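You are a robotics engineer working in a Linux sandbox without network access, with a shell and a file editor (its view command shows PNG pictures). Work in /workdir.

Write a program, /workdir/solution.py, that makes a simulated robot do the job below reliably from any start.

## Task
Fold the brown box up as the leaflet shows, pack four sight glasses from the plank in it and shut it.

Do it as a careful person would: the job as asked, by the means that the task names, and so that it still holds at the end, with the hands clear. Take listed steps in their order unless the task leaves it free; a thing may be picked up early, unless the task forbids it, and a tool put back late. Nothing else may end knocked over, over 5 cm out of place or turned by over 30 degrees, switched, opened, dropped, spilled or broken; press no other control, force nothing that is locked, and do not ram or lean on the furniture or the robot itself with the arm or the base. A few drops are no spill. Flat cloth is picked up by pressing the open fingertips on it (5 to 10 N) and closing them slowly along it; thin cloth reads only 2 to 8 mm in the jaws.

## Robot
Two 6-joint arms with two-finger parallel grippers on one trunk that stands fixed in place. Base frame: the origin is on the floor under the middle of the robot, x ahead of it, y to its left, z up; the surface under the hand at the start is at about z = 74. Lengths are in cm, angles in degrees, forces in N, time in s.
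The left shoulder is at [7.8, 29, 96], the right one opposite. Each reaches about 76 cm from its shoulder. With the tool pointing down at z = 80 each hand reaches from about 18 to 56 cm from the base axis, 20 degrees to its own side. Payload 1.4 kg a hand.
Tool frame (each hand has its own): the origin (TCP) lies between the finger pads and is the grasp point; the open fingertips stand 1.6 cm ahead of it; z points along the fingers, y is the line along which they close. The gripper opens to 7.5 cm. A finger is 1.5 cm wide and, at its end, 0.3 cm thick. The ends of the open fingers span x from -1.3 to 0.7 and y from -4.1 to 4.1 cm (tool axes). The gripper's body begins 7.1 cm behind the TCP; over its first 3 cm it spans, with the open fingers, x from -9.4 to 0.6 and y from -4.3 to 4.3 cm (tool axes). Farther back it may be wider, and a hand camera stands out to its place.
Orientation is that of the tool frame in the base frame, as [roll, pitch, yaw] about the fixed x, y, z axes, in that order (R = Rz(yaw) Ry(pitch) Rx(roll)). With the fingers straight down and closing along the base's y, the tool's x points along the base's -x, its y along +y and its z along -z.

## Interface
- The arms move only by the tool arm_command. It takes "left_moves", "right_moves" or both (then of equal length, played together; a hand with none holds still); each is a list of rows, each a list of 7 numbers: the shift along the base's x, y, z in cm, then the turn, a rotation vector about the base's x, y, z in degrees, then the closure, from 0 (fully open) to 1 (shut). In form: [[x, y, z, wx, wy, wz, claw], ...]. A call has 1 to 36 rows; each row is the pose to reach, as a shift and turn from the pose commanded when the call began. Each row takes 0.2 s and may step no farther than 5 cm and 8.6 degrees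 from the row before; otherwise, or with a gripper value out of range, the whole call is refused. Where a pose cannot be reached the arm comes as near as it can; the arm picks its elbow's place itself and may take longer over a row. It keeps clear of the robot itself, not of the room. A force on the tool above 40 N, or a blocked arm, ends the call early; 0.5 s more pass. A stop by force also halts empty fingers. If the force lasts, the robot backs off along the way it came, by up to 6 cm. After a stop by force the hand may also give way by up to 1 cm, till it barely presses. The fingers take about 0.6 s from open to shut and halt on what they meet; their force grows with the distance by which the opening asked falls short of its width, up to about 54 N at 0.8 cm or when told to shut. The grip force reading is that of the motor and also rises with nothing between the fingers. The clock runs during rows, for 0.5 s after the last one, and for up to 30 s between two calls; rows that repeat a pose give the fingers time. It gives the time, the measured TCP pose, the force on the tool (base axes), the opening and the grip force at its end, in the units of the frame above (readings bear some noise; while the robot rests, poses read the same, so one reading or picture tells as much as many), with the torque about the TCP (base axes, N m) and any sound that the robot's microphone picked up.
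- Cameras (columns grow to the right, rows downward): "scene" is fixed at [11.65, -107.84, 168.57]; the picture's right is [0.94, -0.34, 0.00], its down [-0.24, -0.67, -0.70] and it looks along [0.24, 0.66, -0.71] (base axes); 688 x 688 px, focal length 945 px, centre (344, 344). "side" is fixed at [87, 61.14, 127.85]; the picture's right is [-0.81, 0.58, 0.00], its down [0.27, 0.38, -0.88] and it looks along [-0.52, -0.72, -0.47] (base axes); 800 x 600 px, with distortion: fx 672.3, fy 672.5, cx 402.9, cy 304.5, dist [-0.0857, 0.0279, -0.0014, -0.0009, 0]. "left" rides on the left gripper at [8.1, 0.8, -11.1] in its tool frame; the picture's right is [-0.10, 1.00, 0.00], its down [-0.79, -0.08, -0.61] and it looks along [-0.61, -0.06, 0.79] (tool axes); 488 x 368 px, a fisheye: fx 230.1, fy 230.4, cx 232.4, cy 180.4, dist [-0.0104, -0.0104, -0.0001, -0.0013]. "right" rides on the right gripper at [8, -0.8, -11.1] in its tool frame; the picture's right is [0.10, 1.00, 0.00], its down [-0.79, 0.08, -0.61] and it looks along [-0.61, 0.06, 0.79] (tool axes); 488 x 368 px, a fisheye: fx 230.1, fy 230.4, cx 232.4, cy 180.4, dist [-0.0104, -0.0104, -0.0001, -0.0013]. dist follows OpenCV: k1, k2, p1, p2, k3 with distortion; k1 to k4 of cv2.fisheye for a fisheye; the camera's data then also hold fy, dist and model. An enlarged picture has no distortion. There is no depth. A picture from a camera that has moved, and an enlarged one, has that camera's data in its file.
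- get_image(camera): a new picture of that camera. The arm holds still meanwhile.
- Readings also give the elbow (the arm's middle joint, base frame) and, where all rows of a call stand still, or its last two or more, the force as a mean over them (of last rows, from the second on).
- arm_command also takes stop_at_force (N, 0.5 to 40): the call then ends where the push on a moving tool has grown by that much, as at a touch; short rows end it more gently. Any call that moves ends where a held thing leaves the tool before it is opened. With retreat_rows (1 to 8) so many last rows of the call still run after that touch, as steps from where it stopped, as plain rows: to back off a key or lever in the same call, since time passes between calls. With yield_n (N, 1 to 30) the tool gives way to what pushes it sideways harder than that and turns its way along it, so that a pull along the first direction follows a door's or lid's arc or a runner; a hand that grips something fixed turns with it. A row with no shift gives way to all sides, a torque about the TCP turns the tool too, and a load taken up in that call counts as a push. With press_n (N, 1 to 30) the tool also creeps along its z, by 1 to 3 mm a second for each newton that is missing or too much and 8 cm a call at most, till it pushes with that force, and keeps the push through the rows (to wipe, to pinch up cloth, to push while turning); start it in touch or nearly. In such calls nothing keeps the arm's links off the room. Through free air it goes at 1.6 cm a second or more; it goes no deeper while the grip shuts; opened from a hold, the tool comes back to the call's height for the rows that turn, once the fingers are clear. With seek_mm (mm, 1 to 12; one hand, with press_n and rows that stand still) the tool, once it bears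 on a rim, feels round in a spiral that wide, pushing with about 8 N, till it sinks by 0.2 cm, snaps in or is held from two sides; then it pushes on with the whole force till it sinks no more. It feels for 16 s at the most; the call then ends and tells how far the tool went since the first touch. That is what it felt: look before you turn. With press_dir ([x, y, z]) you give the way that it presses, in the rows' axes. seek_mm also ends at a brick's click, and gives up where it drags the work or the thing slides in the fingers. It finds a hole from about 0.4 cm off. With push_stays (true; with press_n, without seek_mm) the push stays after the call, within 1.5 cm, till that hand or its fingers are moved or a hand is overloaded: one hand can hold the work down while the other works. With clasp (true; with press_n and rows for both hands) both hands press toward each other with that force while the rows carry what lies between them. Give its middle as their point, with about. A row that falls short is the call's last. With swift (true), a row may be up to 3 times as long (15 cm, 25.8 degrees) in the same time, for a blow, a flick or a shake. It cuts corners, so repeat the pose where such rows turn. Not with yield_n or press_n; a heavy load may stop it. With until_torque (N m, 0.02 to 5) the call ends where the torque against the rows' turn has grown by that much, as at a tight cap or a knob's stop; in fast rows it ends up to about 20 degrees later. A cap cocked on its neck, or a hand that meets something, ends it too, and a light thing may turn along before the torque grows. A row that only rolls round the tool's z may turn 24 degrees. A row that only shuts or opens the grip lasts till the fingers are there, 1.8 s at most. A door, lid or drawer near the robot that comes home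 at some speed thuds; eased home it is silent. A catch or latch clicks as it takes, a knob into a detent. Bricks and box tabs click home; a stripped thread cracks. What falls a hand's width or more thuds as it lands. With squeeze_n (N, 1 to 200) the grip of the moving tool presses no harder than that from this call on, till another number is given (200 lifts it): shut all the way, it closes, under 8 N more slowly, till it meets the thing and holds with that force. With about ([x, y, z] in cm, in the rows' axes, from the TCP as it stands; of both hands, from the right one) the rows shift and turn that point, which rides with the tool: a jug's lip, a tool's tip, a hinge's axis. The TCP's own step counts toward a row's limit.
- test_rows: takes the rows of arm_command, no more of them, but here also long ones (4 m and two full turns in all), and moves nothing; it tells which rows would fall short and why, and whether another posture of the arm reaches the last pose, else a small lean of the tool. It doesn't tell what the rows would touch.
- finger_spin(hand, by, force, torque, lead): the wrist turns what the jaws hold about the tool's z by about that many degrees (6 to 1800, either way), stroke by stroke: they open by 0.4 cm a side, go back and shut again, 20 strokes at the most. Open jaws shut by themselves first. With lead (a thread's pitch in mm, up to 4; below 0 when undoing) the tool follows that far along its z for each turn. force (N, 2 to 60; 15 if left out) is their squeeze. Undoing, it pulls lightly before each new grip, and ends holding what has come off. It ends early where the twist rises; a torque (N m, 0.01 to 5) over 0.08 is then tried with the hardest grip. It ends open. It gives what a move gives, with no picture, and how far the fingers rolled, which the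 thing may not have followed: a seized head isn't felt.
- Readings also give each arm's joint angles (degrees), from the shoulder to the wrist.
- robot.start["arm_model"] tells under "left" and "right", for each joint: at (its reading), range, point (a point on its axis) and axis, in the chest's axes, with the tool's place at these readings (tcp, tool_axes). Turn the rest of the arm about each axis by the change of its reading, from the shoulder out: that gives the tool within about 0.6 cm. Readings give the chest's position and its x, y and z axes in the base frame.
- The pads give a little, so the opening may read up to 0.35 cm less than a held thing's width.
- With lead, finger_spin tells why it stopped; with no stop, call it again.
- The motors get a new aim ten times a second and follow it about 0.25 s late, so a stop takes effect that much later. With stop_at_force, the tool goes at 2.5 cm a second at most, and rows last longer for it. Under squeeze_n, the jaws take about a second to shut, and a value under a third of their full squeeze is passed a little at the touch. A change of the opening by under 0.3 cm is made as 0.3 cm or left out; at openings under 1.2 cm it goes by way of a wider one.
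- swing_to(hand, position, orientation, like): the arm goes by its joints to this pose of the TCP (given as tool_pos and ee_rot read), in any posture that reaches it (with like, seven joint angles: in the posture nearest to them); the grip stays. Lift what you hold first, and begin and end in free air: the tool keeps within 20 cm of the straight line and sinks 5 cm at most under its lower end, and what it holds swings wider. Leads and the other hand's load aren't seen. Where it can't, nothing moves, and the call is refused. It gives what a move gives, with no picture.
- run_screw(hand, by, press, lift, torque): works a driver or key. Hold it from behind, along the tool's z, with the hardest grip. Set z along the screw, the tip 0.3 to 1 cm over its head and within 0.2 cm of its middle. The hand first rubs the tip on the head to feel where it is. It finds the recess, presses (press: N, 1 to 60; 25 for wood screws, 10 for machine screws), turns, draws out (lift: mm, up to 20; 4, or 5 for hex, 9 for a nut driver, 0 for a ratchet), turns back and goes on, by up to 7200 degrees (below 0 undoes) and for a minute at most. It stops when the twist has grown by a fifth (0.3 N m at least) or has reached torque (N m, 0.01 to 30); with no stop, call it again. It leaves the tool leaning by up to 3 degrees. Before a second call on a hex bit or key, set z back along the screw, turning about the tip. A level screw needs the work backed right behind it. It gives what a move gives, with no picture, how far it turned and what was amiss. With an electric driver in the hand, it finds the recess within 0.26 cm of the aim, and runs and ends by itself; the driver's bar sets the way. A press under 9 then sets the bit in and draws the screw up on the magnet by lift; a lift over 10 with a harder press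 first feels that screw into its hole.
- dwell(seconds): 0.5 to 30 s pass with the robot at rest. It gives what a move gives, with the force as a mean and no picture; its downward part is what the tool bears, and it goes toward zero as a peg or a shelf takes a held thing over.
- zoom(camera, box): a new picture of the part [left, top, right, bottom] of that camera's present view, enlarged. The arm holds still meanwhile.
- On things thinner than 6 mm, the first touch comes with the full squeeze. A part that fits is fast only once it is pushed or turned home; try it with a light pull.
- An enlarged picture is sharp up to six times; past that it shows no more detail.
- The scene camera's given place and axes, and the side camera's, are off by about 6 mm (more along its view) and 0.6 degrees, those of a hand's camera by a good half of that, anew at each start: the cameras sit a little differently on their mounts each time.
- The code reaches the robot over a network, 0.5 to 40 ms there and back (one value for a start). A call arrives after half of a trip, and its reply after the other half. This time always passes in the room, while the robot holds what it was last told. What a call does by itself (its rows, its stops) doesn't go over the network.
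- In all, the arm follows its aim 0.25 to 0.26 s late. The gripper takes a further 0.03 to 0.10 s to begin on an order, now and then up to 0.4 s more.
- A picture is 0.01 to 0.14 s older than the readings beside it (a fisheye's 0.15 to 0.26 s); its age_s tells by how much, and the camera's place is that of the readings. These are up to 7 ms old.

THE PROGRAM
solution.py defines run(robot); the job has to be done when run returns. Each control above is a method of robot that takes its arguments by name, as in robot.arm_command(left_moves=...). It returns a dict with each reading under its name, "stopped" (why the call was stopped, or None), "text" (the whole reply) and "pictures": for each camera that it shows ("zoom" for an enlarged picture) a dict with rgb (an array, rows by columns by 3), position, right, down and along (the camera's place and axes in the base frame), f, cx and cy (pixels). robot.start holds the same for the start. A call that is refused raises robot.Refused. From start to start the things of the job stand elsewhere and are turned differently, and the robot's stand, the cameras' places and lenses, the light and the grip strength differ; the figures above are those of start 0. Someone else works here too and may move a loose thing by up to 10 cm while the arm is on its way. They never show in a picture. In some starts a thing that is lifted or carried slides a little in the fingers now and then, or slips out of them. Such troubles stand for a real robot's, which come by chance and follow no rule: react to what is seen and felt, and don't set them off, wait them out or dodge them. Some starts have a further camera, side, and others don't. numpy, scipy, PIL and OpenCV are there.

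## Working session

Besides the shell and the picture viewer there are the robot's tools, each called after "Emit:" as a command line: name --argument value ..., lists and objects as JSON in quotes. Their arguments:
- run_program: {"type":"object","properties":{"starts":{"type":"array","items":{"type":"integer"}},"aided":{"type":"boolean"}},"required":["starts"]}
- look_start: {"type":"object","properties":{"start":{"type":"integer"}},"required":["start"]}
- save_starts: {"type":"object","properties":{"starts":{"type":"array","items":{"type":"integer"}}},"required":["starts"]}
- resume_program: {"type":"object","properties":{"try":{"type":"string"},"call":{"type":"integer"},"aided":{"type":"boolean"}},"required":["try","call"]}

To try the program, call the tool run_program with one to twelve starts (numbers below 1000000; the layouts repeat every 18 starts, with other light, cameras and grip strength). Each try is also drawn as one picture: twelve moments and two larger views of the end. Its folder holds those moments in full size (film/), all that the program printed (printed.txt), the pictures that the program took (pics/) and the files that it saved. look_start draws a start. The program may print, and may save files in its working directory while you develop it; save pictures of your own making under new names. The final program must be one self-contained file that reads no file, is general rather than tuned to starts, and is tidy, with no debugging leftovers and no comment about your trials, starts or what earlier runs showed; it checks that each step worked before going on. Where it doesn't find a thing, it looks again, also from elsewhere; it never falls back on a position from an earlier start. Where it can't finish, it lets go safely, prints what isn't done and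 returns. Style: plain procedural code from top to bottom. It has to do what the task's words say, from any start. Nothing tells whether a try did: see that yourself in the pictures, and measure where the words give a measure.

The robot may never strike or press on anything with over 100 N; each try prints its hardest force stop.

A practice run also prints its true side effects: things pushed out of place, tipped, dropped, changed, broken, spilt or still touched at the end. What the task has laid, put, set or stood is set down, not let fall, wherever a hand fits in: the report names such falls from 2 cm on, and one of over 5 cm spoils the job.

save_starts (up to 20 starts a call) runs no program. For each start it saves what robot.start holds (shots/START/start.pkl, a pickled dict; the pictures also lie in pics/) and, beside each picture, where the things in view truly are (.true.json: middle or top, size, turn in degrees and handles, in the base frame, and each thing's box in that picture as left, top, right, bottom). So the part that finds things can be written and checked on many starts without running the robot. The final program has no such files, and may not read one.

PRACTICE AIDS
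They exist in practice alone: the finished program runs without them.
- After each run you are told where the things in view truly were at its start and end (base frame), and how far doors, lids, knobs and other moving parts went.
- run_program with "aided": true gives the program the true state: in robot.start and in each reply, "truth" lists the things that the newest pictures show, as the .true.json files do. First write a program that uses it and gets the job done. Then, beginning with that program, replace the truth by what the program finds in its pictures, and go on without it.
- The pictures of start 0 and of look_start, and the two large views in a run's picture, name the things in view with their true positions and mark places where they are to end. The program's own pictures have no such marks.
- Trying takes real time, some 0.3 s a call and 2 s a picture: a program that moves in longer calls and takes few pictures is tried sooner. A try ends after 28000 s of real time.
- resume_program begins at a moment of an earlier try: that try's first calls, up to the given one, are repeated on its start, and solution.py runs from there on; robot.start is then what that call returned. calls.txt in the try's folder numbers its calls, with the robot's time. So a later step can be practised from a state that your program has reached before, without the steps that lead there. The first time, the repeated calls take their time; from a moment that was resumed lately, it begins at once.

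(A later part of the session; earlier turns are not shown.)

```bash
cd /workdir; for d in runs/10[1-5]_start*; do echo -n "$d: "; awk '/== up/{f=1} f&&/== (up|L|guided|pressed)/{print}' $d/log.txt | head -10 | sed -E 's/#[0-9]+ t[0-9]+ box [-0-9. ]+//' | tr '\n' ' ' | sed -E 's/== //g; s/\(e ([^)]*)\)//2g' | cut -c1-260; echo; done
```

```text
runs/101_start5: 
runs/102_start18: up (e -0.53 -0.30 0.3) Fbe 89 bk 85 lid 6 L20  bk 91 lid 12 L40  lid 35 L55  lid 52 L68  lid 66 L75  lid 74 guided  tk 112 L79  lid 77 L85  lid 86 tk 92 L88  lid 89 

runs/102_start19: up (e -0.81 -0.03 0.2) Fbe 89 bk 86 lid 5 L20  bk 91 lid 12 L40  lid 34 L55  lid 52 L68  lid 66 L75  lid 73 guided  tk 110 L79  bk 88 lid 80 L85  lid 89 tk 89 L88  

runs/102_start20: up (e -0.26 -0.78 0.0) bk 84 lid 6 L20  Fbe 90 bk 91 lid 13 L40  lid 34 L55  lid 52 L68  lid 66 L75  lid 74 guided  tk 94 L79  bk 88 lid 80 tk 111 L85  lid 86 tk 93 L88  

runs/102_start21: up (e 0.05 -1.09 -0.1) Fbe 89 bk 87 lid 5 L20  bk 91 lid 14 L40  lid 36 L55  lid 53 L68  lid 66 L75  lid 73 guided  tk 84 L79  bk 86 lid 82 tk 111 L85  bk 90 lid 86 tk 93 L88  

runs/102_start23: 
runs/102_start24: up (e 0.17 0.72 -1.1) bk 88 lid 5 L20  bk 91 lid 15 L40  lid 36 L55  lid 52 L68  lid 67 L75  lid 74 guided  tk 91 L79  lid 78 tk 110 L85  bk 87 lid 88 tk 89 L88  lid 91 

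runs/102_start26: up (e -0.16 -0.44 0.2) Nbe 89 bk 88 lid 5 L20  lid 16 L40  lid 36 L55  lid 51 L68  lid 65 L75  lid 73 guided  tk 87 L79  lid 80 tk 109 L85  lid 89 tk 89 L88  

runs/102_start31: 
runs/102_start32: 
runs/102_start33: up (e -0.18 -0.17 0.2) Fbe 90 bk 91 lid 6 L20  lid 16 L40  lid 37 L55  lid 54 L68  lid 69 L75  lid 76 guided  tk 110 L79  lid 79 

runs/102_start34: up (e -0.80 0.22 0.1) Nbe 89 bk 87 lid 5 L20  bk 91 lid 16 L40  lid 36 L55  lid 53 L68  lid 66 L75  lid 73 guided  tk 87 L79  lid 82 tk 110 L85  lid 90 tk 89 L88  

runs/102_start35: up (e -0.37 -0.27 0.3) Fbe 89 bk 87 lid 5 L20  bk 91 lid 14 L40  lid 34 L55  top 84 lid 54 L68  lid 67 L75  lid 74 guided  tk 110 L79  lid 81 L85  lid 90 tk 88 L88  

runs/103_start36: 
runs/103_start38: up (e -0.31 -0.44 0.6) Fbe 89 bk 87 lid 5 L20  bk 91 lid 12 L40  lid 32 L55  lid 51 L68  lid 67 L75  lid 74 guided  top 84 in 95 tk 110 L79  lid 80 L85  lid 90 tk 88 L88  

runs/103_start40: up (e -0.07 0.01 0.2) Fbe 88 bk 79 lid 19 L20  bk 88 L40  Nbe 90 lid 34 L55  lid 53 L68  lid 66 L75  lid 74 guided  tk 107 L79  lid 82 L85  lid 90 tk 88 L88  

runs/103_start41: 
runs/103_start42: 
runs/103_start43: 
runs/103_start45: up (e 1.06 0.60 1.2) Fbe 89 bk 88 lid 8 L20  bk 91 lid 17 L40  lid 36 L55  lid 53 L68  lid 67 L75  lid 74 guided  tk 83 L79  top 81 lid 83 tk 110 L85  lid 89 tk 89 L88  

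runs/103_start46: up (e -0.92 -0.03 0.7) Nbe 89 bk 86 lid 5 L20  bk 91 lid 13 L40  lid 36 L55  lid 52 L68  lid 66 L75  lid 74 guided  tk 112 L79  lid 78 L85  lid 89 tk 89 L88  

runs/103_start47: 
runs/103_start48: up (e -0.07 -0.38 -0.8) Fbe 89 bk 82 lid 6 L20  bk 91 lid 12 L40  lid 34 L55  lid 52 L68  lid 66 L75  lid 73 guided  top 84 tk 82 L79  lid 78 tk 110 L85  bk 87 lid 88 tk 89 L88  

runs/103_start49: up (e 0.25 0.36 1.4) Fbe 89 bk 84 lid 5 L20  bk 91 lid 13 L40  lid 33 L55  lid 52 L68  lid 66 L75  lid 73 guided  tk 111 L79  lid 79 L85  lid 85 tk 93 L88  lid 89 

runs/103_start50: 
runs/104_start54: up (e -0.37 -0.28 1.5) Fbe 89 bk 86 lid 5 L20  bk 91 lid 12 L40  lid 33 L55  lid 52 L68  lid 66 L75  lid 73 guided  tk 113 L79  lid 78 L85  bk 87 lid 89 tk 89 L88  lid 92 

runs/104_start56: up (e -0.08 -0.49 0.9) Fbe 89 bk 83 lid 5 L20  bk 91 lid 10 L40  lid 32 L55  top 83 lid 52 L68  lid 67 L75  lid 75 guided  tk 111 L79  lid 79 L85  bk 87 lid 90 tk 89 L88  

runs/104_start57: 
runs/104_start59: 
runs/104_start60: up (e -0.01 -1.48 0.0) Nbe 89 bk 85 lid 5 L20  bk 91 lid 15 L40  lid 36 L55  lid 53 L68  lid 68 L75  lid 74 guided  tk 110 L79  lid 80 L85  bk 87 lid 89 tk 89 L88  

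runs/104_start61: up (e 0.25 -0.70 0.9) bk 84 lid 6 L20  Fbe 90 bk 91 lid 14 L40  lid 34 L55  lid 51 L68  lid 65 L75  lid 73 guided  tk 112 L79  lid 79 L85  lid 86 tk 92 L88  bk 87 lid 91 tk 88 

runs/104_start62: up (e -0.35 -0.17 0.1) Fbe 89 bk 83 lid 5 L20  bk 91 lid 12 L40  lid 34 L55  lid 50 L68  lid 66 L75  lid 73 guided  tk 100 L79  lid 79 tk 109 L85  bk 87 lid 88 tk 89 L88  

runs/104_start65: up (e 0.35 -0.49 -0.6) Fbe 89 bk 84 lid 5 L20  bk 91 lid 12 L40  lid 34 L55  lid 52 L68  lid 66 L75  lid 74 guided  tk 112 L79  lid 77 L85  lid 89 tk 89 L88  

runs/104_start67: 
runs/104_start68: up (e -0.65 -0.53 -0.2) Fbe 89 bk 87 lid 5 L20  bk 91 lid 13 L40  lid 34 L55  lid 52 L68  lid 66 L75  lid 73 guided  tk 83 L79  in 93 lid 79 tk 110 L85  bk 87 lid 89 tk 89 L88  

runs/104_start70: up (e -0.59 0.40 0.4) bk 87 lid 5 L20  bk 91 lid 13 L40  lid 36 L55  lid 52 L68  lid 67 L75  lid 74 guided  tk 112 L79  lid 78 L85  bk 87 lid 90 tk 88 L88  

runs/104_start71: up (e -0.27 0.15 0.1) Fbe 89 bk 85 lid 5 L20  bk 91 lid 10 L40  lid 33 L55  lid 52 L68  lid 66 L75  lid 74 guided  tk 110 L79  bk 86 lid 83 L85  lid 89 tk 89 L88  

runs/105_start57: up (e -0.25 -0.19 1.1) Fbe 89 in 93 bk 86 lid 5 L20  bk 91 lid 11 L40  lid 33 L55  lid 51 L68  lid 65 L75  lid 73 guided  tk 110 L79  bk 87 lid 81 L85  lid 90 tk 88 L88  

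runs/105_start59: up (e -1.07 -0.53 0.0) Fbe 89 bk 85 lid 5 L20  bk 91 lid 13 L40  lid 33 L55  top 82 lid 50 L68  lid 64 L75  lid 72 guided  tk 113 L79  lid 79 L85  lid 89 tk 89 L88  

runs/105_start67: up (e -0.36 0.44 0.8) Fbe 89 bk 85 lid 5 L20  bk 91 lid 11 L40  lid 32 L55  lid 51 L68  lid 66 L75  lid 73 guided  tk 113 L79  bk 88 lid 80 L85  lid 89 tk 89 L88  

runs/105_start72: up (e -0.54 -0.17 0.8) Fbe 89 bk 84 lid 6 L20  bk 91 lid 12 L40  lid 32 L55  lid 52 L68  lid 66 L75  lid 74 guided  tk 111 L79  lid 80 L85  bk 87 lid 90 tk 88 L88  

runs/105_start73: up (e -0.10 0.90 0.5) Fbe 89 bk 87 lid 5 L20  bk 91 lid 14 L40  lid 33 L55  Fbe 105 Nbe 105 top 86 lid 44 Fw 64 L68  Fbe 114 Nbe 115 top 83 in 96 Fw 58 L75  Nbe 107 lid 69 Fw 14 guided  Nbe 94 tk 106 L79  Nbe 90 lid 72 up  bk 65 lid 49 L20  bk 72 

runs/105_start74: up (e -0.07 -0.64 0.3) bk 82 lid 6 L20  Fbe 90 bk 91 lid 11 L40  lid 34 L55  lid 52 L68  lid 66 L75  lid 73 guided  tk 111 L79  lid 78 L85  bk 87 lid 89 tk 89 L88  

runs/105_start76: up (e -0.26 0.45 0.8) Fbe 89 bk 86 lid 5 L20  bk 91 lid 15 L40  lid 36 L55  lid 53 L68  lid 67 L75  lid 75 guided  tk 110 L79  lid 80 L85  lid 87 tk 93 L88  

runs/105_start79: up (e 0.06 -1.09 0.1) Fbe 89 bk 88 lid 6 L20  bk 91 lid 16 L40  top 84 lid 38 L55  lid 53 L68  lid 67 L75  lid 74 guided  tk 112 L79  lid 80 L85  bk 87 lid 89 tk 89 L88  lid 91 

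runs/105_start81: up (e 0.83 -0.15 -0.4) Fbe 89 Nbe 89 bk 86 lid 5 L20  bk 91 lid 13 L40  lid 35 L55  lid 52 L68  lid 66 L75  lid 74 guided  tk 112 L79  lid 77 L85  lid 89 tk 89 L88  

runs/105_start83: 
runs/105_start85: up (e 0.19 -0.49 -0.1) Fbe 89 bk 82 lid 6 L20  bk 91 lid 10 L40  lid 32 L55  lid 50 L68  lid 66 L75  lid 72 guided  tk 110 L79  lid 78 L85  bk 87 lid 89 tk 89 L88  

runs/105_start89: up (e -0.25 -0.68 -0.1) bk 82 lid 6 L20  Fbe 90 bk 91 lid 10 L40  in 93 lid 34 L55  lid 52 L68  lid 66 L75  lid 74 guided  tk 86 L79  lid 80 tk 109 L85  bk 87 lid 90 tk 89 L88  
```

```bash
cd /workdir; grep -n -A70 "far wing" runs/105_start83/log.txt | head -80 | cut -c1-190
```

```text
132:far wing 8.0 [ 45. -10.   0. -42.  42.] [-1.  0.  0.]
133-== see crease_flap:1477 #785 t1066 box 39.2 -14.3 -42 tilt 41 in 100(94)
134:  far wing r 9.83 -25.27 0.15 |e -0.2 0.1 0.1 |r -0 1 0 |F -1 0 -0 | 0.24 25.3
135-== rolled #794 t1084 box 39.1 -14.3 -43 tilt 41 Fw 115
136-near wing 5.6 [ 48.  -6.   0. -16.  25.] [-0.9  0.4 -0. ]
137-== see crease_flap:1477 #806 t1102 box 45.2 -13.8 -16 tilt 25 in 100(94)
138-  near wing r -9.89 -25.39 -0.17 |e 0.1 -0.0 -0.1 |r 0 1 1 |F -2 2 2 | 0.25 24.0
139-== rolled #816 t1121 box 45.5 -13.6 -16 tilt 25 tk -22 Nw 118
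140-tuck 13.7 [ 46. -10.   0.  -3.  27.] [-0.7  0.7 -0. ]
141-== see crease_flap:1477 #827 t1138 box 44.2 -17.7 -2 tilt 28 top 80(86) in 101(94) tk -1(0) Nw 54(56)
142-  tuck r 0.19 -31.09 -0.86 |e 0.2 -0.2 -0.4 |r -0 0 2 |F -2 2 2 | 0.22 57.9
143-== rolled #837 t1156 box 44.3 -17.4 -3 tilt 26 tk 110 Fw 57
144-== see approach:1012 #852 t1182 box 37.4 -11.7 -7 (e 0.38 -0.07 -0.8) tk 56(56)
145-== held #869 t1200 box 37.7 -11.5 -6 (e 0.08 -0.27 -1.8) Nw 103
146-== see approach:1012 #877 t1210 box 37.7 -11.5 -6 (e -0.14 -0.08 -0.7) Nw 64(95)
147-   STOP 890 stopped in row 4 (right hand): the force on the tool passed  succeeds:1827 fold_lid_flaps:1533 flatten_wing:1518
148-== held #892 t1225 box 37.8 -11.4 -6 (e -0.24 -0.18 -0.7) Fw 44
149-== see take_stock:832 #898 t1234 box 37.8 -11.5 -5 (e 0.61 0.07 -1.1) top 78(86) Fw 44(95) Nw 64(95)
150-== stock #898 t1234 box 37.8 -11.5 -5 (e 0.61 0.07 -1.1) top 78(86) Fw 44(24) Nw 64(96)
151-Trouble: a flap of the lid has sprung back
152-['fold_lid_flaps:1536']
153-== trouble #899 t1234 box 37.8 -11.5 -5 (e 0.61 0.07 -1.1)
154-== see take_stock:832 #908 t1244 box 37.8 -11.5 -5 (e 0.51 0.12 -0.4) top 78(86) Fw 44(24) Nw 64(96)
155-== stock #908 t1244 box 37.8 -11.5 -5 (e 0.51 0.12 -0.4) top 78(86) tk 56(64) Fw 44(16) Nw 64(100)
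156-== see approach:1012 #914 t1254 box 37.8 -11.5 -5 (e 0.76 0.12 -0.6) top 78(86) in 101(94)
157-  pinch l -0.11 8.43 1.63 |e -0.1 0.1 0.0 |r 0 0 -0 |F 3 -2 0 | 0.86 58.5
158:far wing 8.0 [ 45. -10.   0. -42.  42.] [-1.  0.  0.]
159-== see crease_flap:1477 #929 t1276 box 39.6 -14.6 -42 tilt 41 top 78(86) in 103(94) tk 56(64) Fw 44(16)
160:  far wing r 10.16 -25.26 1.09 |e 0.2 0.1 0.0 |r 0 -0 -1 |F 2 1 -1 | 0.22 30.0
161-== rolled #936 t1292 box 39.4 -14.6 -41 tilt 41 tk 50 Fw 96
162-== see approach:1012 #949 t1316 box 37.3 -12.0 -7 (e 0.52 -0.13 -0.3) tk 49(64) Fw 43(56) Nw 64(100)
163-== held #962 t1331 box 35.9 -10.8 -14 (e 1.92 -1.33 6.7) Fw 20
164-== see take_stock:832 #968 t1341 box 35.8 -10.8 -14 (e 0.39 -0.32 -0.0) top 76(86) tk 49(64) Fw 33(95) Nw 64(100)
165-== stock #968 t1341 box 35.8 -10.8 -14 (e 0.39 -0.32 -0.0) top 76(86) tk 49(64) Fw 33(16)
166-Trouble: a flap of the lid has sprung back
167-['fold_lid_flaps:1536']
168-== trouble #969 t1341 box 35.8 -10.8 -14 (e 0.39 -0.32 -0.0)
169-== see take_stock:832 #978 t1352 box 35.8 -10.8 -14 (e 0.45 0.15 0.1) top 76(86) tk 49(64) Fw 33(16)
170-== stock #978 t1352 box 35.8 -10.8 -14 (e 0.45 0.15 0.1) top 76(86) Fw 33(12) Nw 64(108)
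171-== see approach:1012 #985 t1362 box 35.8 -10.8 -14 (e 0.60 0.14 -0.0) top 76(86) in 103(94)
172-  pinch l -0.08 8.22 1.58 |e -0.1 -0.1 -0.0 |r -0 -0 0 |F 3 -2 -0 | 0.86 36.9
173:far wing 4.5 [ 42.  -8.   0. -30.  50.] [-1.   0.3  0. ]
174-== see crease_flap:1477 #999 t1381 box 38.3 -12.3 -31 tilt 50 top 76(86) in 105(94) Fw 33(12)
175:  far wing r 9.93 -25.19 0.07 |e -0.1 0.2 -0.0 |r 0 -0 0 |F 1 1 1 | 0.24 24.0
176-== rolled #1008 t1399 box 38.5 -11.8 -31 tilt 52 lid -9 tk 28 Fw 93
177:far wing 3.7 [ 40.  -8.   0. -31.  52.] [-1.   0.3  0. ]
178-== see crease_flap:1477 #1020 t1417 box 36.8 -11.2 -33 tilt 52 top 75(86) in 105(94) lid -2(2) tk 56(48) Fw 40(0)
179:  far wing r 9.82 -25.20 0.53 |e -0.2 0.1 0.1 |r 0 -0 0 |F 1 -1 -0 | 0.23 24.0
180-== rolled #1031 t1436 box 37.3 -11.4 -28 tilt 51 lid -6 tk 38 Fw 88
181-== see take_stock:832 #1046 t1462 box 37.4 -11.9 -8 (e 0.70 0.25 -0.6) top 73(86) lid 0(0) tk 55(48) Fw 39(0) Nw 64(108)
182-== stock #1046 t1462 box 37.4 -11.9 -8 (e 0.70 0.25 -0.6) top 73(86) Fw 39(28) Nw 64(72)
183-Trouble: a flap of the lid has sprung back
184-['fold_lid_flaps:1536']
185-== trouble #1047 t1462 box 37.4 -11.9 -8 (e 0.70 0.25 -0.6)
186-== see take_stock:832 #1056 t1474 box 37.4 -11.9 -8 (e 0.52 0.18 0.7) top 73(86) Fw 39(28) Nw 64(72)
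187-== stock #1056 t1474 box 37.4 -11.9 -8 (e 0.52 0.18 0.7) top 73(86) Fw 39(12) Nw 64(104)
188-== see approach:1012 #1063 t1484 box 37.4 -11.9 -8 (e 0.62 0.13 0.3) top 73(86) in 106(94)
189-  pinch l -0.05 8.50 1.39 |e -0.1 0.1 -0.2 |r 0 -0 0 |F 1 -2 -0 | 0.86 36.6
190:far wing 6.1 [ 42.  -8.   0. -41.  41.] [-1.  0.  0.]
191-== see crease_flap:1477 #1078 t1506 box 37.5 -12.9 -41 tilt 41 top 73(86) in 107(94) Fw 39(12)
192:  far wing r 9.79 -25.25 0.06 |e -0.2 0.1 0.1 |r 0 -0 -0 |F 0 -1 -1 | 0.23 24.7
193-== rolled #1086 t1524 box 38.0 -13.0 -41 tilt 40 lid -5 tk 50 Fw 87
194-== see approach:1012 #1100 t1550 box 37.5 -11.9 -7 (e 0.49 -0.13 -0.4) lid 0(0) tk 53(56) Fw 37(56) Nw 64(104)
195-== held #1117 t1568 box 36.5 -11.5 -9 (e 1.49 -0.53 1.6)
196-== see take_stock:832 #1123 t1578 box 36.5 -11.5 -9 (e 0.46 0.07 -0.2) top 72(86) Fw 37(95) Nw 64(104)
197-== stock #1123 t1578 box 36.5 -11.5 -9 (e 0.46 0.07 -0.2) top 72(86) tk 53(60) Fw 37(16)
198-Trouble: a flap of the lid has sprung back
199-['fold_lid_flaps:1536']
200-== trouble #1124 t1578 box 36.5 -11.5 -9 (e 0.46 0.07 -0.2)
201-TROUBLE gave up []
202-== end #1129 t1584 box 36.5 -11.5 -9 (e 0.46 0.07 -0.2)
```

```bash
cd /workdir; for d in runs/10[2-5]_start*; do echo -n "${d#runs/}: "; grep -E "== held|flatten_wing" $d/log.txt | head -5 | sed -E 's/#[0-9]+ t[0-9]+ //; s/stopped in row ([0-9]).*/row \1/' | tr '\n' ' ' | sed -E 's/== //g' | cut -c1-200; echo; done; grep -n "flatten_wing" runs/105_start73/trace.txt | cut -c1-40,60-260 | sed -E 's/succeeds:[0-9]+//; s/l [-0-9. ]+F [-0-9 ]+w [0-9.]+ g [0-9.]+//' | tail -22
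```

```text
102_start18: bend 19 gap 2.5 w 6.32 6.01/17 5.5/22 4.45/16 held box 39.8 -18.7 -17 (e -0.85 0.23 0.7) N 66 bend 39 gap 3.2 w 6.24 5.58/18 4.52/18 2.54/19 2.15/23 1.52/21 held box 40.3 -18.8 -17 (e -0.39 0.11 0.1) 

102_start19: bend 9 gap 2.3 w 6.38 6.23/17 5.89/22 5.17/17 held box 38.6 -18.1 22 (e -0.84 0.44 -0.8) N 62 bend 30 gap 2.9 w 6.23 5.78/22 3.34/13 3.27/15 2.96/23 2.24/20 1.67/24 1.14/20 held box 39.8 -17.5 21 (e -

102_start20: bend 8 gap 2.3 w 6.4 6.24/19 5.86/19 5.22/18 held box 38.0 -17.6 12 (e -0.12 -0.37 0.3) N 64 bend 28 gap 2.8 w 6.37 5.86/19 4.45/14 3.62/17 3.26/26 2.82/27 2.08/22 1.66/19 1.22/23 held box 40.1 -17.1 

102_start21: bend 11 gap 2.3 w 6.26 6.09/18 5.52/19 4.0/14 held box 40.3 -17.3 -10 (e -1.27 -0.52 0.5) N 43 bend 25 gap 2.7 w 5.92 5.58/24 4.32/15 3.66/15 3.36/22 3.0/22 2.56/26 2.07/28 1.65/27 held box 41.6 -17.7

102_start23: bend 19 gap 2.5 w 5.89 5.58/18 4.76/17 4.02/17 held box 38.6 -17.9 -36 (e -1.58 1.03 2.0) N 60 bend 24 gap 2.6 w 6.2 5.81/20 4.76/16 3.71/13 3.28/23 2.57/31 2.11/26 1.72/23 1.09/22 held box 40.6 -19.2

102_start24: bend 68 gap 4.5 w 5.08 4.09/13 2.83/8 0.66/11 2.13/17 held box 38.4 -13.3 33 (e -0.33 0.48 -0.2) N 119 Nfe 2 bend 70 gap 4.5 w 5.08 4.38/13 2.9/8 1.78/11 1.89/15 held box 37.1 -14.8 34 (e -0.37 0.55 0

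102_start26: bend 8 gap 2.3 w 6.0 5.89/22 5.57/19 4.42/15 held box 39.1 -17.6 -15 (e -1.32 0.15 0.4) N 47 bend 27 gap 2.7 w 6.26 5.9/20 4.5/15 3.74/16 3.49/21 3.06/26 2.37/29 1.95/29 1.26/19 held box 41.2 -18.1 -1

102_start31: bend 19 gap 2.5 w 5.99 5.78/18 5.29/20 4.64/18 held box 42.2 -20.4 -15 (e -0.02 -0.58 -0.3) N 77 bend 60 gap 4.4 w 4.72 4.23/18 3.89/22 2.88/18 2.27/19 held box 43.1 -20.5 -16 (e -0.11 -0.75 0.0) N 14

102_start32: bend 20 gap 2.5 w 6.4 6.14/20 5.66/21 3.78/17 held box 39.2 -14.4 -4 (e -2.21 0.18 0.8) N 55 bend 33 gap 2.9 w 5.57 4.51/19 3.01/16 1.44/23 1.25/22 held box 39.7 -14.3 -4 (e -0.92 -0.04 0.1) N 136 Nfe

102_start33: bend 24 gap 2.6 w 6.31 6.04/19 5.4/18 4.6/23 4.26/21 3.72/20 3.38/23 2.96/30 2.58/28 2.09/29 1.9/27 held box 40.6 -17.5 10 (e -2.45 -0.19 1.6) N 82 bend 63 gap 4.5 w 5.09 4.52/20 4.07/20 2.2/15 2.05/1

102_start34: bend 12 gap 2.4 w 6.34 6.19/22 5.17/14 3.98/14 held box 40.5 -25.1 16 (e -2.08 -0.07 0.6) N 41 bend 18 gap 2.5 w 6.23 5.99/24 5.02/17 4.01/16 held box 41.5 -24.9 16 (e -1.81 0.07 0.2) N 55 bend 28 gap

102_start35: bend 13 gap 2.4 w 6.27 6.08/20 5.66/18 4.83/16 held box 42.1 -17.4 7 (e -0.73 -0.04 -0.2) N 63 bend 30 gap 2.8 w 6.57 5.24/16 3.69/20 1.9/20 1.48/23 held box 42.6 -17.3 7 (e -0.38 0.22 -0.7) N 142 Nfe

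103_start36: bend 7 gap 2.3 w 6.06 5.98/23 5.73/21 4.92/14 held box 41.1 -18.2 -19 (e -0.27 -0.09 0.4) N 53 bend 25 gap 2.7 w 5.92 5.56/21 4.44/16 3.58/18 3.24/24 2.92/25 2.42/26 1.99/28 1.45/28 held box 42.5 -18.

103_start38: bend 14 gap 2.4 w 6.32 6.13/21 5.66/22 4.19/15 held box 39.6 -17.2 12 (e -1.09 -0.38 0.4) N 55 bend 39 gap 3.2 w 6.28 5.3/18 3.76/22 2.06/22 1.69/22 held box 39.9 -17.1 12 (e -0.28 -0.28 0.0) N 138 Nf

103_start40: bend 10 gap 2.3 w 6.24 6.16/21 4.82/11 2.13/8 held box 38.2 -26.5 20 (e 0.20 0.14 -0.3) N 12 bend 14 gap 2.4 w 6.31 6.13/22 5.19/17 3.91/13 held box 39.2 -26.1 20 (e -1.30 -0.28 0.1) N 44 bend 20 gap 

103_start41: bend 21 gap 2.6 w 6.19 5.93/20 4.86/16 3.76/18 3.57/24 2.74/30 2.66/26 2.13/31 1.75/31 held box 39.3 -18.3 -36 (e -1.93 0.88 2.1) N 82 bend 48 gap 3.7 w 4.03 3.38/20 3.08/23 1.82/14 1.63/21 held box 4

103_start42: bend 13 gap 2.4 w 6.26 6.11/23 5.22/14 3.78/13 held box 37.9 -14.3 35 (e -0.80 -1.33 -0.3) N 40 bend 17 gap 2.5 w 6.59 6.14/18 5.14/14 4.26/19 held box 38.9 -13.6 34 (e -0.63 -1.26 0.2) N 53 bend 28 g

103_start43: bend 20 gap 2.5 w 6.31 6.08/22 4.75/15 3.85/16 held box 39.5 -22.9 -32 (e -0.87 1.16 1.0) N 54 bend 26 gap 2.7 w 6.36 5.89/20 5.08/18 3.54/10 3.3/23 2.98/24 2.37/30 2.02/31 1.4/23 held box 38.4 -20.8 

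103_start45: bend 18 gap 2.5 w 6.31 6.07/23 4.63/13 3.84/19 held box 38.3 -21.9 -31 (e -0.06 1.57 3.5) N 52 bend 23 gap 2.6 w 5.88 5.62/20 4.46/15 3.5/19 3.24/25 2.9/26 2.33/28 1.82/29 1.03/16 held box 39.5 -22.7 

103_start46: bend 19 gap 2.5 w 6.34 6.06/20 4.63/15 4.02/18 held box 40.5 -19.9 10 (e -2.24 0.11 2.0) N 56 bend 28 gap 2.8 w 6.37 5.96/21 5.25/20 3.67/19 3.21/24 2.6/20 2.16/22 1.71/20 1.44/21 held box 41.0 -19.7 

103_start47: bend 6 gap 2.3 w 6.29 5.92/20 4.74/12 3.92/19 held box 40.7 -20.7 3 (e -0.94 0.06 1.4) N 42 bend 17 gap 2.5 w 6.33 6.1/21 4.96/16 3.89/17 held box 39.4 -20.0 3 (e -0.81 -0.04 0.9) N 52 bend 23 gap 2.6

103_start48: bend 9 gap 2.3 w 6.08 5.96/21 5.63/19 4.62/17 held box 37.4 -22.0 -15 (e -0.66 0.26 -0.6) N 52 bend 29 gap 2.8 w 6.05 5.66/22 4.54/14 3.61/16 3.11/28 2.91/26 2.44/28 1.71/14 1.12/20 held box 38.9 -22.

103_start49: bend 16 gap 2.4 w 6.26 6.04/20 5.24/17 4.2/14 held box 42.6 -20.6 -14 (e -0.41 0.98 1.0) N 58 bend 28 gap 2.8 w 5.96 5.5/18 4.32/19 2.72/21 2.16/22 1.7/20 1.42/24 held box 43.1 -20.6 -15 (e 0.28 0.77 

103_start50: bend 21 gap 2.6 w 6.2 5.8/24 4.83/19 3.8/13 3.58/22 3.2/23 2.8/26 2.67/25 2.52/24 held box 38.7 -14.0 -3 (e -1.62 0.51 1.6) N 66 bend 37 gap 3.1 w 3.7 2.73/16 2.35/21 1.05/14 1.4/20 held box 39.5 -14.

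104_start54: bend 11 gap 2.3 w 6.3 6.14/23 5.68/17 5.12/20 held box 38.8 -18.7 -18 (e -0.08 0.36 0.5) N 63 bend 54 gap 4.0 w 4.36 3.56/21 1.55/15 0.96/21 1.82/22 held box 41.7 -19.8 -21 (e -1.32 0.93 2.4) N 122 Nb

104_start56: bend 18 gap 2.5 w 6.3 6.05/17 5.31/17 4.42/16 held box 38.6 -17.5 14 (e -0.29 -0.15 0.9) N 63 bend 37 gap 3.1 w 6.33 5.78/22 4.65/16 2.25/17 1.46/24 held box 39.0 -17.3 14 (e -0.04 -0.09 0.4) N 133 Nb

104_start57: bend 25 gap 2.7 w 6.3 5.8/18 4.53/12 3.77/18 3.48/24 3.25/23 2.73/27 2.25/29 1.93/28 held box 39.3 -18.1 -6 (e -1.04 0.32 1.5) N 78 bend 46 gap 3.5 w 4.03 3.3/19 2.9/23 0.97/15 1.73/19 held box 40.4 -

104_start59: bend 7 gap 2.3 w 6.32 6.24/20 5.88/18 4.88/16 held box 39.8 -16.3 -36 (e -1.75 0.12 0.3) N 50 bend 24 gap 2.6 w 6.28 5.82/20 4.78/16 3.82/15 3.52/26 3.16/26 2.5/30 1.94/28 1.22/11 held box 41.1 -17.4 

104_start60: bend 16 gap 2.4 w 6.37 6.24/24 5.44/17 4.13/15 held box 38.4 -13.6 34 (e -1.06 -1.83 0.1) N 48 bend 30 gap 2.8 w 6.27 5.95/20 5.09/18 4.06/16 3.65/20 3.26/22 2.91/26 2.53/27 2.02/28 1.28/17 held box 4

104_start61: bend 9 gap 2.3 w 6.08 5.98/20 5.64/18 5.17/19 held box 37.3 -22.9 -32 (e 0.46 -0.41 0.1) N 62 bend 26 gap 2.7 w 6.29 5.85/21 5.1/20 3.3/13 3.02/23 2.37/28 1.79/19 1.14/19 held box 38.9 -23.8 -32 (e -1

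104_start62: bend 10 gap 2.3 w 6.06 5.95/22 5.64/24 4.46/17 held box 39.9 -17.6 -14 (e -1.18 0.45 0.5) N 50 bend 26 gap 2.7 w 6.25 5.9/22 4.6/8 3.88/21 3.4/20 3.15/24 2.48/30 2.04/28 1.19/18 held box 42.0 -18.0 -1

104_start65: bend 14 gap 2.4 w 5.26 5.13/26 4.21/14 3.89/15 held box 38.5 -20.1 5 (e -1.03 -0.21 0.6) N 49 bend 20 gap 2.5 w 6.32 6.01/19 4.79/12 3.22/6 2.54/12 2.14/18 1.75/18 1.04/18 held box 38.5 -19.9 5 (e 0.4

104_start67: bend 11 gap 2.3 w 6.26 6.1/22 5.24/17 4.02/16 held box 42.6 -21.7 -17 (e -1.16 1.44 1.8) N 46 bend 20 gap 2.5 w 6.26 5.86/20 4.86/17 3.67/19 held box 44.1 -22.1 -18 (e -1.54 1.33 1.8) N 63 bend 31 gap

104_start68: bend 8 gap 2.3 w 5.94 5.82/22 5.46/21 4.95/19 held box 38.5 -13.5 -5 (e -0.80 -0.26 0.6) N 59 bend 28 gap 2.8 w 5.91 5.37/22 4.32/16 3.51/19 3.24/23 2.55/28 1.95/30 1.14/20 held box 41.0 -13.8 -7 (e -

104_start70: bend 8 gap 2.3 w 6.4 6.27/20 5.92/21 5.25/20 held box 39.4 -25.5 16 (e -0.59 0.42 0.5) N 64 bend 28 gap 2.8 w 6.27 5.89/25 5.15/23 1.86/16 1.44/22 held box 39.4 -25.5 16 (e -0.64 0.46 0.6) N 136 Nfe -

104_start71: bend 15 gap 2.4 w 6.36 6.05/21 4.33/12 3.93/20 held box 44.0 -18.2 5 (e -1.33 0.93 0.7) N 49 bend 32 gap 2.9 w 6.54 6.24/21 4.06/14 3.67/18 3.38/22 3.06/25 2.75/25 2.11/29 1.77/28 held box 43.6 -18.2 

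105_start57: bend 19 gap 2.5 w 6.25 6.03/20 5.5/19 4.35/16 held box 39.2 -18.0 -7 (e -0.71 0.30 1.2) N 63 bend 61 gap 4.4 w 4.75 4.33/20 3.02/16 2.25/19 2.2/21 held box 38.5 -18.4 -6 (e -0.23 0.28 0.8) N 142 Nfe -

105_start59: bend 22 gap 2.6 w 6.02 5.78/20 5.16/21 4.14/16 3.68/22 3.1/19 2.4/22 2.2/22 1.66/23 1.16/23 held box 38.5 -17.7 -35 (e -2.05 0.10 -0.4) N 120 Nbe 1 bend 75 gap 4.5 w 5.08 4.04/17 3.16/16 2.2/19 2.14/2

105_start67: bend 11 gap 2.3 w 6.64 6.48/27 5.94/21 4.62/15 held box 41.9 -21.2 -16 (e -1.12 1.24 1.6) N 51 bend 29 gap 2.8 w 3.35 2.59/19 2.3/21 1.3/18 1.24/20 held box 42.4 -21.4 -16 (e -0.33 1.04 0.4) N 136 Nfe

105_start72: bend 15 gap 2.4 w 6.28 6.1/20 5.7/22 5.08/22 held box 38.1 -19.0 -18 (e -0.21 0.23 0.2) N 69 bend 38 gap 3.2 w 6.35 5.83/25 4.8/16 3.2/16 2.6/23 2.23/19 1.62/22 held box 38.3 -19.0 -18 (e -0.53 0.30 0

105_start73: bend 13 gap 2.4 w 6.34 6.11/16 5.71/16 5.1/19 held box 37.8 -18.9 22 (e 0.09 1.04 0.8) N 66 bend 33 gap 3.0 w 6.61 5.67/13 4.45/14 3.55/19 3.0/20 2.46/22 1.68/22 1.2/21 held box 39.2 -18.2 22 (e -1.31

105_start74: bend 6 gap 2.3 w 6.3 6.14/22 5.31/14 4.59/18 held box 40.5 -16.7 11 (e -0.51 -0.46 0.2) N 54 bend 26 gap 2.7 w 6.3 5.91/19 5.25/20 3.84/20 3.44/22 2.97/22 2.24/22 1.67/20 1.32/20 held box 38.4 -17.2 1

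105_start76: bend 9 gap 2.3 w 6.27 6.12/24 5.55/19 3.88/13 held box 39.1 -25.6 19 (e -1.50 0.24 1.0) N 44 bend 25 gap 2.7 w 6.23 5.85/22 5.32/22 3.95/17 3.42/22 2.96/21 2.55/21 2.17/21 1.75/20 1.33/22 held box 39.

105_start79: bend 21 gap 2.5 w 6.01 5.78/19 4.44/12 3.85/19 3.6/23 3.17/24 2.68/25 2.61/27 2.11/28 held box 38.9 -21.8 -30 (e -0.98 -0.39 0.4) N 71 bend 39 gap 3.2 w 3.67 3.12/19 2.06/13 0.26/12 1.43/21 held box 3

105_start81: bend 20 gap 2.5 w 5.5 5.17/20 3.83/13 3.78/20 3.54/22 3.19/24 2.82/27 2.6/26 2.13/29 held box 40.0 -22.4 -31 (e -0.67 1.25 1.7) N 72 bend 39 gap 3.2 w 3.65 3.01/19 2.88/24 1.67/16 1.63/22 held box 37.

105_start83: bend 10 gap 2.3 w 6.23 6.08/23 5.77/22 4.84/18 held box 37.8 -20.2 8 (e -0.04 -0.11 -0.1) N 55 bend 30 gap 2.8 w 6.23 5.62/20 4.39/14 3.38/15 3.12/25 2.52/26 2.0/29 1.19/16 held box 39.8 -20.0 6 (e -1

105_start85: bend 20 gap 2.5 w 6.23 5.98/25 5.47/17 4.28/16 3.85/20 3.6/22 2.92/27 2.48/28 2.48/25 2.45/24 held box 42.7 -21.3 -15 (e -1.33 0.38 -0.2) N 64 bend 30 gap 2.8 w 5.15 4.21/15 3.24/15 3.17/20 2.66/26 2.

105_start89: bend 25 gap 2.7 w 6.29 6.02/18 5.4/19 3.32/15 2.67/25 2.24/24 1.86/21 1.32/20 held box 41.5 -17.8 6 (e -0.39 -0.13 0.1) N 136 Nfe -4 Nbe -4 bend 13 gap 2.4 w 6.29 6.18/20 5.83/20 4.35/12 held box 39.4

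658:658 arm_command  fold_len_wing:1512 stand_over:1139 approach:1011 hover:782 go:776  | r 41.6 -36.9 83.0 F -3 1 1 w 7.46 g 0.0
659:659 arm_command  fold_len_wing:1512 stand_over:1139 approach:1011 hover:784 trim:329  | r 41.4 -36.4 83.1 F -2 0 -1 w 7.46 g 0.0
660:660 dwell  fold_lid_flag:1512 stand_over:1139 approach:1012 see:1901 see:689 look:1896 look:536 wait:314  | r 41.4 -36.4 83.1 F -0 -0 0 w 7.46 g 0.1
661:661 get_image  fold_lid_wing:1512 stand_over:1139 approach:1012 see:1901 see:689 look:1896 look:537 
662:662 get_image  fold_lid_wing:1512 stand_over:1139 approach:1012 see:1901 see:689 look:1896 look:537 
663:663 arm_command  fold_len_wing:1514 land:360  | r 40.9 -36.4 81.5 F 2 -0 -0 w 7.46 g 0.0
664:664 arm_command  fold_len_wing:1514 land:361 trim:329  | r 40.5 -36.2 81.6 F -1 -0 0 w 7.46 g 0.1
665:665 arm_command  fold_len_wing:1514 land:362  | r 40.7 -36.2 77.6 F 0 1 2 w 7.46 g 0.1
666:666 arm_command  fold_len_wing:1514 land:363 trim:329  | r 40.5 -36.4 77.5 F -1 -0 1 w 7.46 g 0.0
667:667 arm_command  fold_len_wing:1514 land:364 touch_down:336  | r 40.5 -36.3 77.2 F -0 1 1 w 7.46 g 0.1
668:668 arm_command  fold_len_wing:1514 land:364 touch_down:336  | r 40.5 -36.4 77.0 F -1 -0 1 w 7.46 g 0.0
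669:669 arm_command  fold_len_wing:1514 land:364 touch_down:336  | r 40.6 -36.4 76.8 F -1 0 2 w 7.46 g 0.1
670:670 arm_command  fold_len_wing:1514 land:364 touch_down:336  | r 40.5 -36.4 76.6 F -2 0 3 w 7.46 g 0.0
671:671 arm_command  fold_len_wing:1514 land:364 touch_down:336  | r 40.5 -36.4 76.5 F -2 2 8 w 7.46 g 0.1
672:672 arm_command  fold_len_wing:1515 press:345  | r 40.3 -36.4 76.4 F 2 2 18 w 7.41 g 0.0
673:673 arm_command  fold_len_wing:1515 press:350  | r 40.4 -36.3 76.3 F -1 -0 25 w 7.41 g 0.1
674:674 arm_command  fold_len_wing:1515 press:350  | r 40.4 -36.3 76.3 F -1 0 22 w 7.41 g 0.0
675:675 arm_command  fold_len_wing:1518  | r 37.7 -36.0 76.2 F -3 3 32 w 5.25 g 0.2
676:676 arm_command  fold_len_wing:1518  | r 37.9 -36.1 76.6 F -3 1 8 w 3.25 g 1.2
677:677 dwell  fold_lid_flag:1520 wait:314  | r 38.1 -36.1 76.7 F 1 -0 5 w 3.25 g 1.4
678:678 get_image  fold_lid_wing:1521 peek:1882 
679:679 arm_command  fold_len_wing:1522  | r 39.4 -36.4 84.1 F 0 1 -1 w 7.5 g 0.2
```

```bash
cd /workdir; cat p4.py
```

```text
# ------------------------------------------------------------------------------------ taking hold and moving the box

def spot(u, v, z, T=None, F=None, **more):
    """A waypoint whose place, tool axes and force are given in the box frame."""
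    B = box_frame(S.box)[0]
    return dict(p=point(u, v, z), **{key: B @ x for key, x in (('R', T), ('F', F)) if x is not None}, **more)


def finger_toward(R, way, w):
    """The fingertip that lies toward a direction, as a point of the tool."""
    return np.sign(R[:, 1] @ way) * w / 2 * EY


def outward(hand, p):
    """The azimuth from an arm's base to a point of the room."""
    return np.degrees(np.arctan2(*(p - BASE[hand])[1::-1]))


def approach(hand, waypoint_for, **unknown):
    """Hover at a waypoint that is tied to the box, look, and follow if the box is no longer where it was."""
    for _ in range(4):
        waypoint = waypoint_for()
        hover(hand, waypoint)
        see(**unknown)
        if norm(waypoint_for()['p'] - waypoint['p']) < 2:
            return
    raise Trouble('the box does not stay where it is')


def pinch(hand, u, v, turns, z, thickness):
    """Take hold of a wall from above, in the first of these turns of the tool that suits the arm."""
    T = choose(hand, lambda T: [spot(u, v, height, T, w=4.5) for height in (z, 8)], turns)
    for _ in range(3):
        approach(hand, lambda: spot(u, v, 8, T, w=4.5))
        move(hand, spot(u, v, 7, T), spot(u, v, z), STILL, step=2)
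        trim(hand)
        move(hand, dict(w=0, n=7), squeeze_n=200)
        if grip(hand) < 30:
            move(hand, dict(w=opening(hand) + 1.2, n=3), dict(w=0, n=5))
        show('pinch', hand)  # dev
        if holds(hand, thickness):
            return
        let_go(hand)
    raise Trouble('the fingers do not get hold of the wall')


def holds(hand, thickness):
    return thickness / 3 < opening(hand) < thickness + .5


def pinch_side(hand, s, v, angle=85, leans=(25, 10, 35, 0, 45)):
    u, camera = s * (8.25 + 1.5 * cosd(S.box[SIDES[s]])), 270 if hand == 'right' else 90
    pinch(hand, u, v, [tool(camera, (camera + 180, lean), (90 + 90 * s, 90 - angle)) for lean in leans], 1.4, CARD)


def pinch_front(hand):
    pinch(hand, 0, 8.35, [tool(180, (0, lean)) for lean in (25, 15, 35, 5, 45)], 1.6, 3 * CARD)


def carried(hand, states):
    """Waypoints that take the box, which the hand holds, through these states; the last becomes the box's."""
    (B, origin), aim = box_frame(S.box), S.aim[hand]
    waypoints = []
    for state in states:
        start = S.box
        for t in (1 / 3, 2 / 3, 1):
            S.box = {**start, **{key: start[key] + t * (state[key] - start[key]) for key in state}}
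            waypoints.append(spot(*(aim['p'] - origin) @ B, B.T @ aim['R']))
    return waypoints


def tipped_back(box, angle):
    """The state of a box that stood like this and is tipped about the back wall's crease."""
    B, origin = box_frame(box)
    crease = np.array([0, -8.68, CARD / 2])
    return frame_numbers(B @ rot(EX, angle), origin + B @ (crease - rot(EX, angle) @ crease))


def free_place(x, y, psi=None):
    """The place nearest to a wished one that the box can slide to without meeting anything; psi None: no turn."""
    B, origin = box_frame(S.box)
    rim = (in_room(S.box, RIM[::5], RIM_PANEL[::5]) - origin) @ B
    now = np.array([S.box['x'], S.box['y'], S.box['psi']])
    turns = [now[2]] if psi is None else psi + np.arange(-20, 31, 5)
    places = np.array([now, *product(x + np.arange(-7, 9), y + np.arange(-15, 6), turns)])
    path = np.linspace(now, places, 5)
    room = clearance(rim[rim[:, 2] < 4] @ np.swapaxes(rot(UP, path[..., 2]), -1, -2) + path[:, :, None]).min(-1)
    lack = (np.linspace(np.minimum(room[0], 2.5) - .5, 2, 5) - room).clip(0).max(0)
    off = norm((places - [x, y, now[2] if psi is None else psi]) * [1, .7, .2])
    too_near = x - 1 - places[:, 0]
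    too_far = places[:, 0] + 8.25 * cosd(places[:, 2]) - 14 * sind(places[:, 2]) - S.edge - 37
    cost = off + 3 * too_near.clip(0) + 3 * too_far.clip(0) + 15 * lack
    return dict(zip(('x', 'y', 'psi'), places[np.argmin(cost)]))


def is_near(place, shift=2.5):
    return norm([place[key] - S.box[key] for key in 'xy']) < shift and abs(place['psi'] - S.box['psi']) < 7


def drag_blank(x, y, near):
    """Slide the flat blank with the open fingertips pressed on its base."""
    for _ in range(3):
        if is_near(free_place(x, y), near):
            return
        a = outward('right', point(0, -2, 0)) - S.box['psi']
        T = choose('right', lambda T: [spot(0, -2, z, T) for z in (0, 7)],
                   [tool(270), *(tool(a + 180, (a, lean)) for lean in (15, 30, 45))])
        approach('right', lambda: spot(0, -2, 7, T, w=OPEN))
        place = free_place(x, y)
        shift = np.array([place['x'] - S.box['x'], place['y'] - S.box['y'], 0])
        land('right', point(0, -2, CARD), box_frame(S.box)[0] @ T)
        press('right', 9)
        aim = S.aim['right']
        move('right', dict(F=aim['F'] - 5 * shift / (norm(shift) + .1)), dict(p=aim['p'] + shift), step=.7)
        lift('right')
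        S.box.update(place)
        see()


def shift_box(x, y, psi):
    """Slide the box by its near wall, unless it is close enough to the place."""
    if is_near(free_place(x, y, psi)):
        return
    stand_by('left')
    pinch_side('right', -1, -2)
    move('right', *carried('right', [free_place(x, y, psi)]), step=1.5, turn=4)
    trim('right')
    let_go('right')
    see()


# ------------------------------------------------------------------------------------------------- the side walls
# The open hand stands across a crease. The inner finger pins the card down while the hand closes and rolls about
# that fingertip, so that the outer finger swings the flap up by its edge.

LEVEL = -2.2  # the roll at which one fingertip stands on the card and the other on the table


def rolled(s, roll, span, **more):
    """A waypoint that rolls the right hand about its inner fingertip, its camera staying on the side it is on."""
    R = facing(90 * np.sign(S.aim['right']['R'][:, 0] @ vector(0, 1, 0)), (90 - 90 * s, roll))
    return dict(R=R, at=finger_toward(R, vector(-s, 0, 0), span), **more)


def stand_over(s, v, mirrored=False):
    """Hover across a side crease, with the camera toward the end of the box that suits the arm; tells which."""
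    def waypoint(end, roll=5, z=7.5):
        return spot(s * 8, v * -end if mirrored else v, z, tool(90 * end, (90 - 90 * s, roll)), w=OPEN)

    end = choose('right', lambda end: [waypoint(end), waypoint(end, -5, 0), waypoint(end, 36, 2)], (-1, 1), 6)
    approach('right', lambda: waypoint(end))
    return end


def prise_wall(s, end):
    """Give a flat wall its first bend, by the edge of an ear."""
    hand, out, newtons, roll = 'right', vector(s, 0, 0), 24, LEVEL - 3
    way = rolled(s, roll, -OPEN)
    land(hand, point(s * 13, end * 11.3, 0), way['R'], way['at'])
    press(hand, 7, 2)
    move(hand, dict(F=S.aim[hand]['F'] + 4 * out), dict(p=S.aim[hand]['p'] - 1.4 * out), step=.3)
    press(hand, newtons)
    while roll < LEVEL + 6 and load_centre(hand) @ out > 1.5:
        roll += .6
        move(hand, rolled(s, roll, -OPEN, F=keep_pressing(hand, newtons)))
    steer_by(hand, ZERO)
    while S.aim[hand]['w'] > 5.6 and grip(hand) < 11:
        move(hand, dict(w=S.aim[hand]['w'] - .35, F=keep_pressing(hand, newtons)), squeeze_n=200)
    steer_by(hand, rolled(s, 0, opening(hand) + .6)['at'])
    S.aim[hand]['w'] = 0.
    text = f'prise level {roll:.1f} w {opening(hand)} g {grip(hand)}'  # dev
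    for more, push in ((11, 4), (22, 4), (33, 0)):
        way = rolled(s, roll + more, opening(hand) + .4, F=keep_pressing(hand, newtons) + push * out)
        through = move(hand, way, turn=6, squeeze_n=14)
        text += f' {opening(hand)}/{force(hand)[2]:.0f}'  # dev
        if not through or opening(hand) < 4:
            break
    print(text)  # dev


def bend_wall(s, end, deepest):
    """Bend a wall that stands off the table farther, well past upright if it stands high enough to be pushed over."""
    hand, angle, newtons, roll = 'right', S.box[SIDES[s]], 21, 36
    gap = min(4.5, 6.5 - 4.23 * cosd(angle))
    way = rolled(s, 0, OPEN + .6)
    land(hand, point(s * (7.95 - gap), 2 * end, CARD), way['R'], way['at'])
    press(hand, newtons)
    while S.aim[hand]['w'] > gap + .6 and grip(hand) < 7:
        w = S.aim[hand]['w'] - .35
        move(hand, rolled(s, 0, w + .6, w=w, F=keep_pressing(hand, newtons)))
    S.aim[hand]['w'] = 0.
    text = f'bend {angle:.0f} gap {gap:.1f} w {opening(hand)}'  # dev
    for step, push in ((10, 5), (23, 0), (roll, 0)):
        way = rolled(s, step, opening(hand) + .2, F=keep_pressing(hand, newtons) + vector(s * push, 0, 0))
        if not move(hand, way, turn=5, squeeze_n=12):
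            return
        text += f' {opening(hand)}/{force(hand)[2]:.0f}'  # dev
    if angle > 20:
        S.aim[hand]['w'], least = opening(hand), (gap - .4) * sind(deepest) / sind(deepest - roll - 2)
        for w in np.linspace(opening(hand), least, max(2, int((opening(hand) - least) / .45) + 1))[1:]:
            if not move(hand, rolled(s, roll, w + .6, F=keep_pressing(hand, newtons), w=w, n=2), squeeze_n=35):
                return
            text += f' {opening(hand)}/{force(hand)[2]:.0f}'  # dev
        wait(8)
    print(text, end=' '), peek('held')  # dev


def raise_wall(s):
    """Work a side wall up stroke by stroke, looking across at it after each."""
    name, deepest, stuck = SIDES[s], 150, False
    for _ in range(12):
        angle = S.box[name]
        if angle > 78 - 2 * s - (deepest - 150) / 4:
            return
        flat = angle < (14 if stuck else 6)
        if flat and s < 0:
            drag_blank(max(27, S.edge + 2.5) + 13 * cosd(S.box['psi']) + 11.3 * abs(sind(S.box['psi'])), -18, 2)
        else:
            drag_blank(max(39 + 2 * s, S.edge + 10), -18, 3.5)
        end = stand_over(s, -11 if flat else -3, True)
        if flat:
            prise_wall(s, end)
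        else:
            bend_wall(s, end, deepest)
            deepest += 5 * (angle > 50)
        S.aim['right']['w'] = opening('right')
        move('right', rolled(s, 18, OPEN + .6, F=6 * UP, n=4, w=OPEN),
             rolled(s, 14, OPEN + .6, F=ZERO, p=S.aim['right']['p'] + 6.5 * UP), squeeze_n=200)
        hover('right', choose('right', lambda way: [way], [
            spot(s * u, 3 * end, 7.5, tool(90 * end, (90 - 90 * s, roll)), w=OPEN)
            for u, roll in ((0, 30), (0, 20), (3, 30), (3, 15), (6, 10))]))
        S.box[name + ' back ear'] = 2.
        see({name: 15, name + ' back ear': 5}, {name: (8, 30, 55, 80)})
        stuck = not flat and S.box[name] < angle + 3
    raise Trouble(f'the {name} side wall does not stand')


def raise_side_walls():
    stand_by('left')
    raise_wall(-1)
    if S.box['far'] < 6:
        shift_box(max(42, S.edge + 10), -18, -6)
    raise_wall(1)
```

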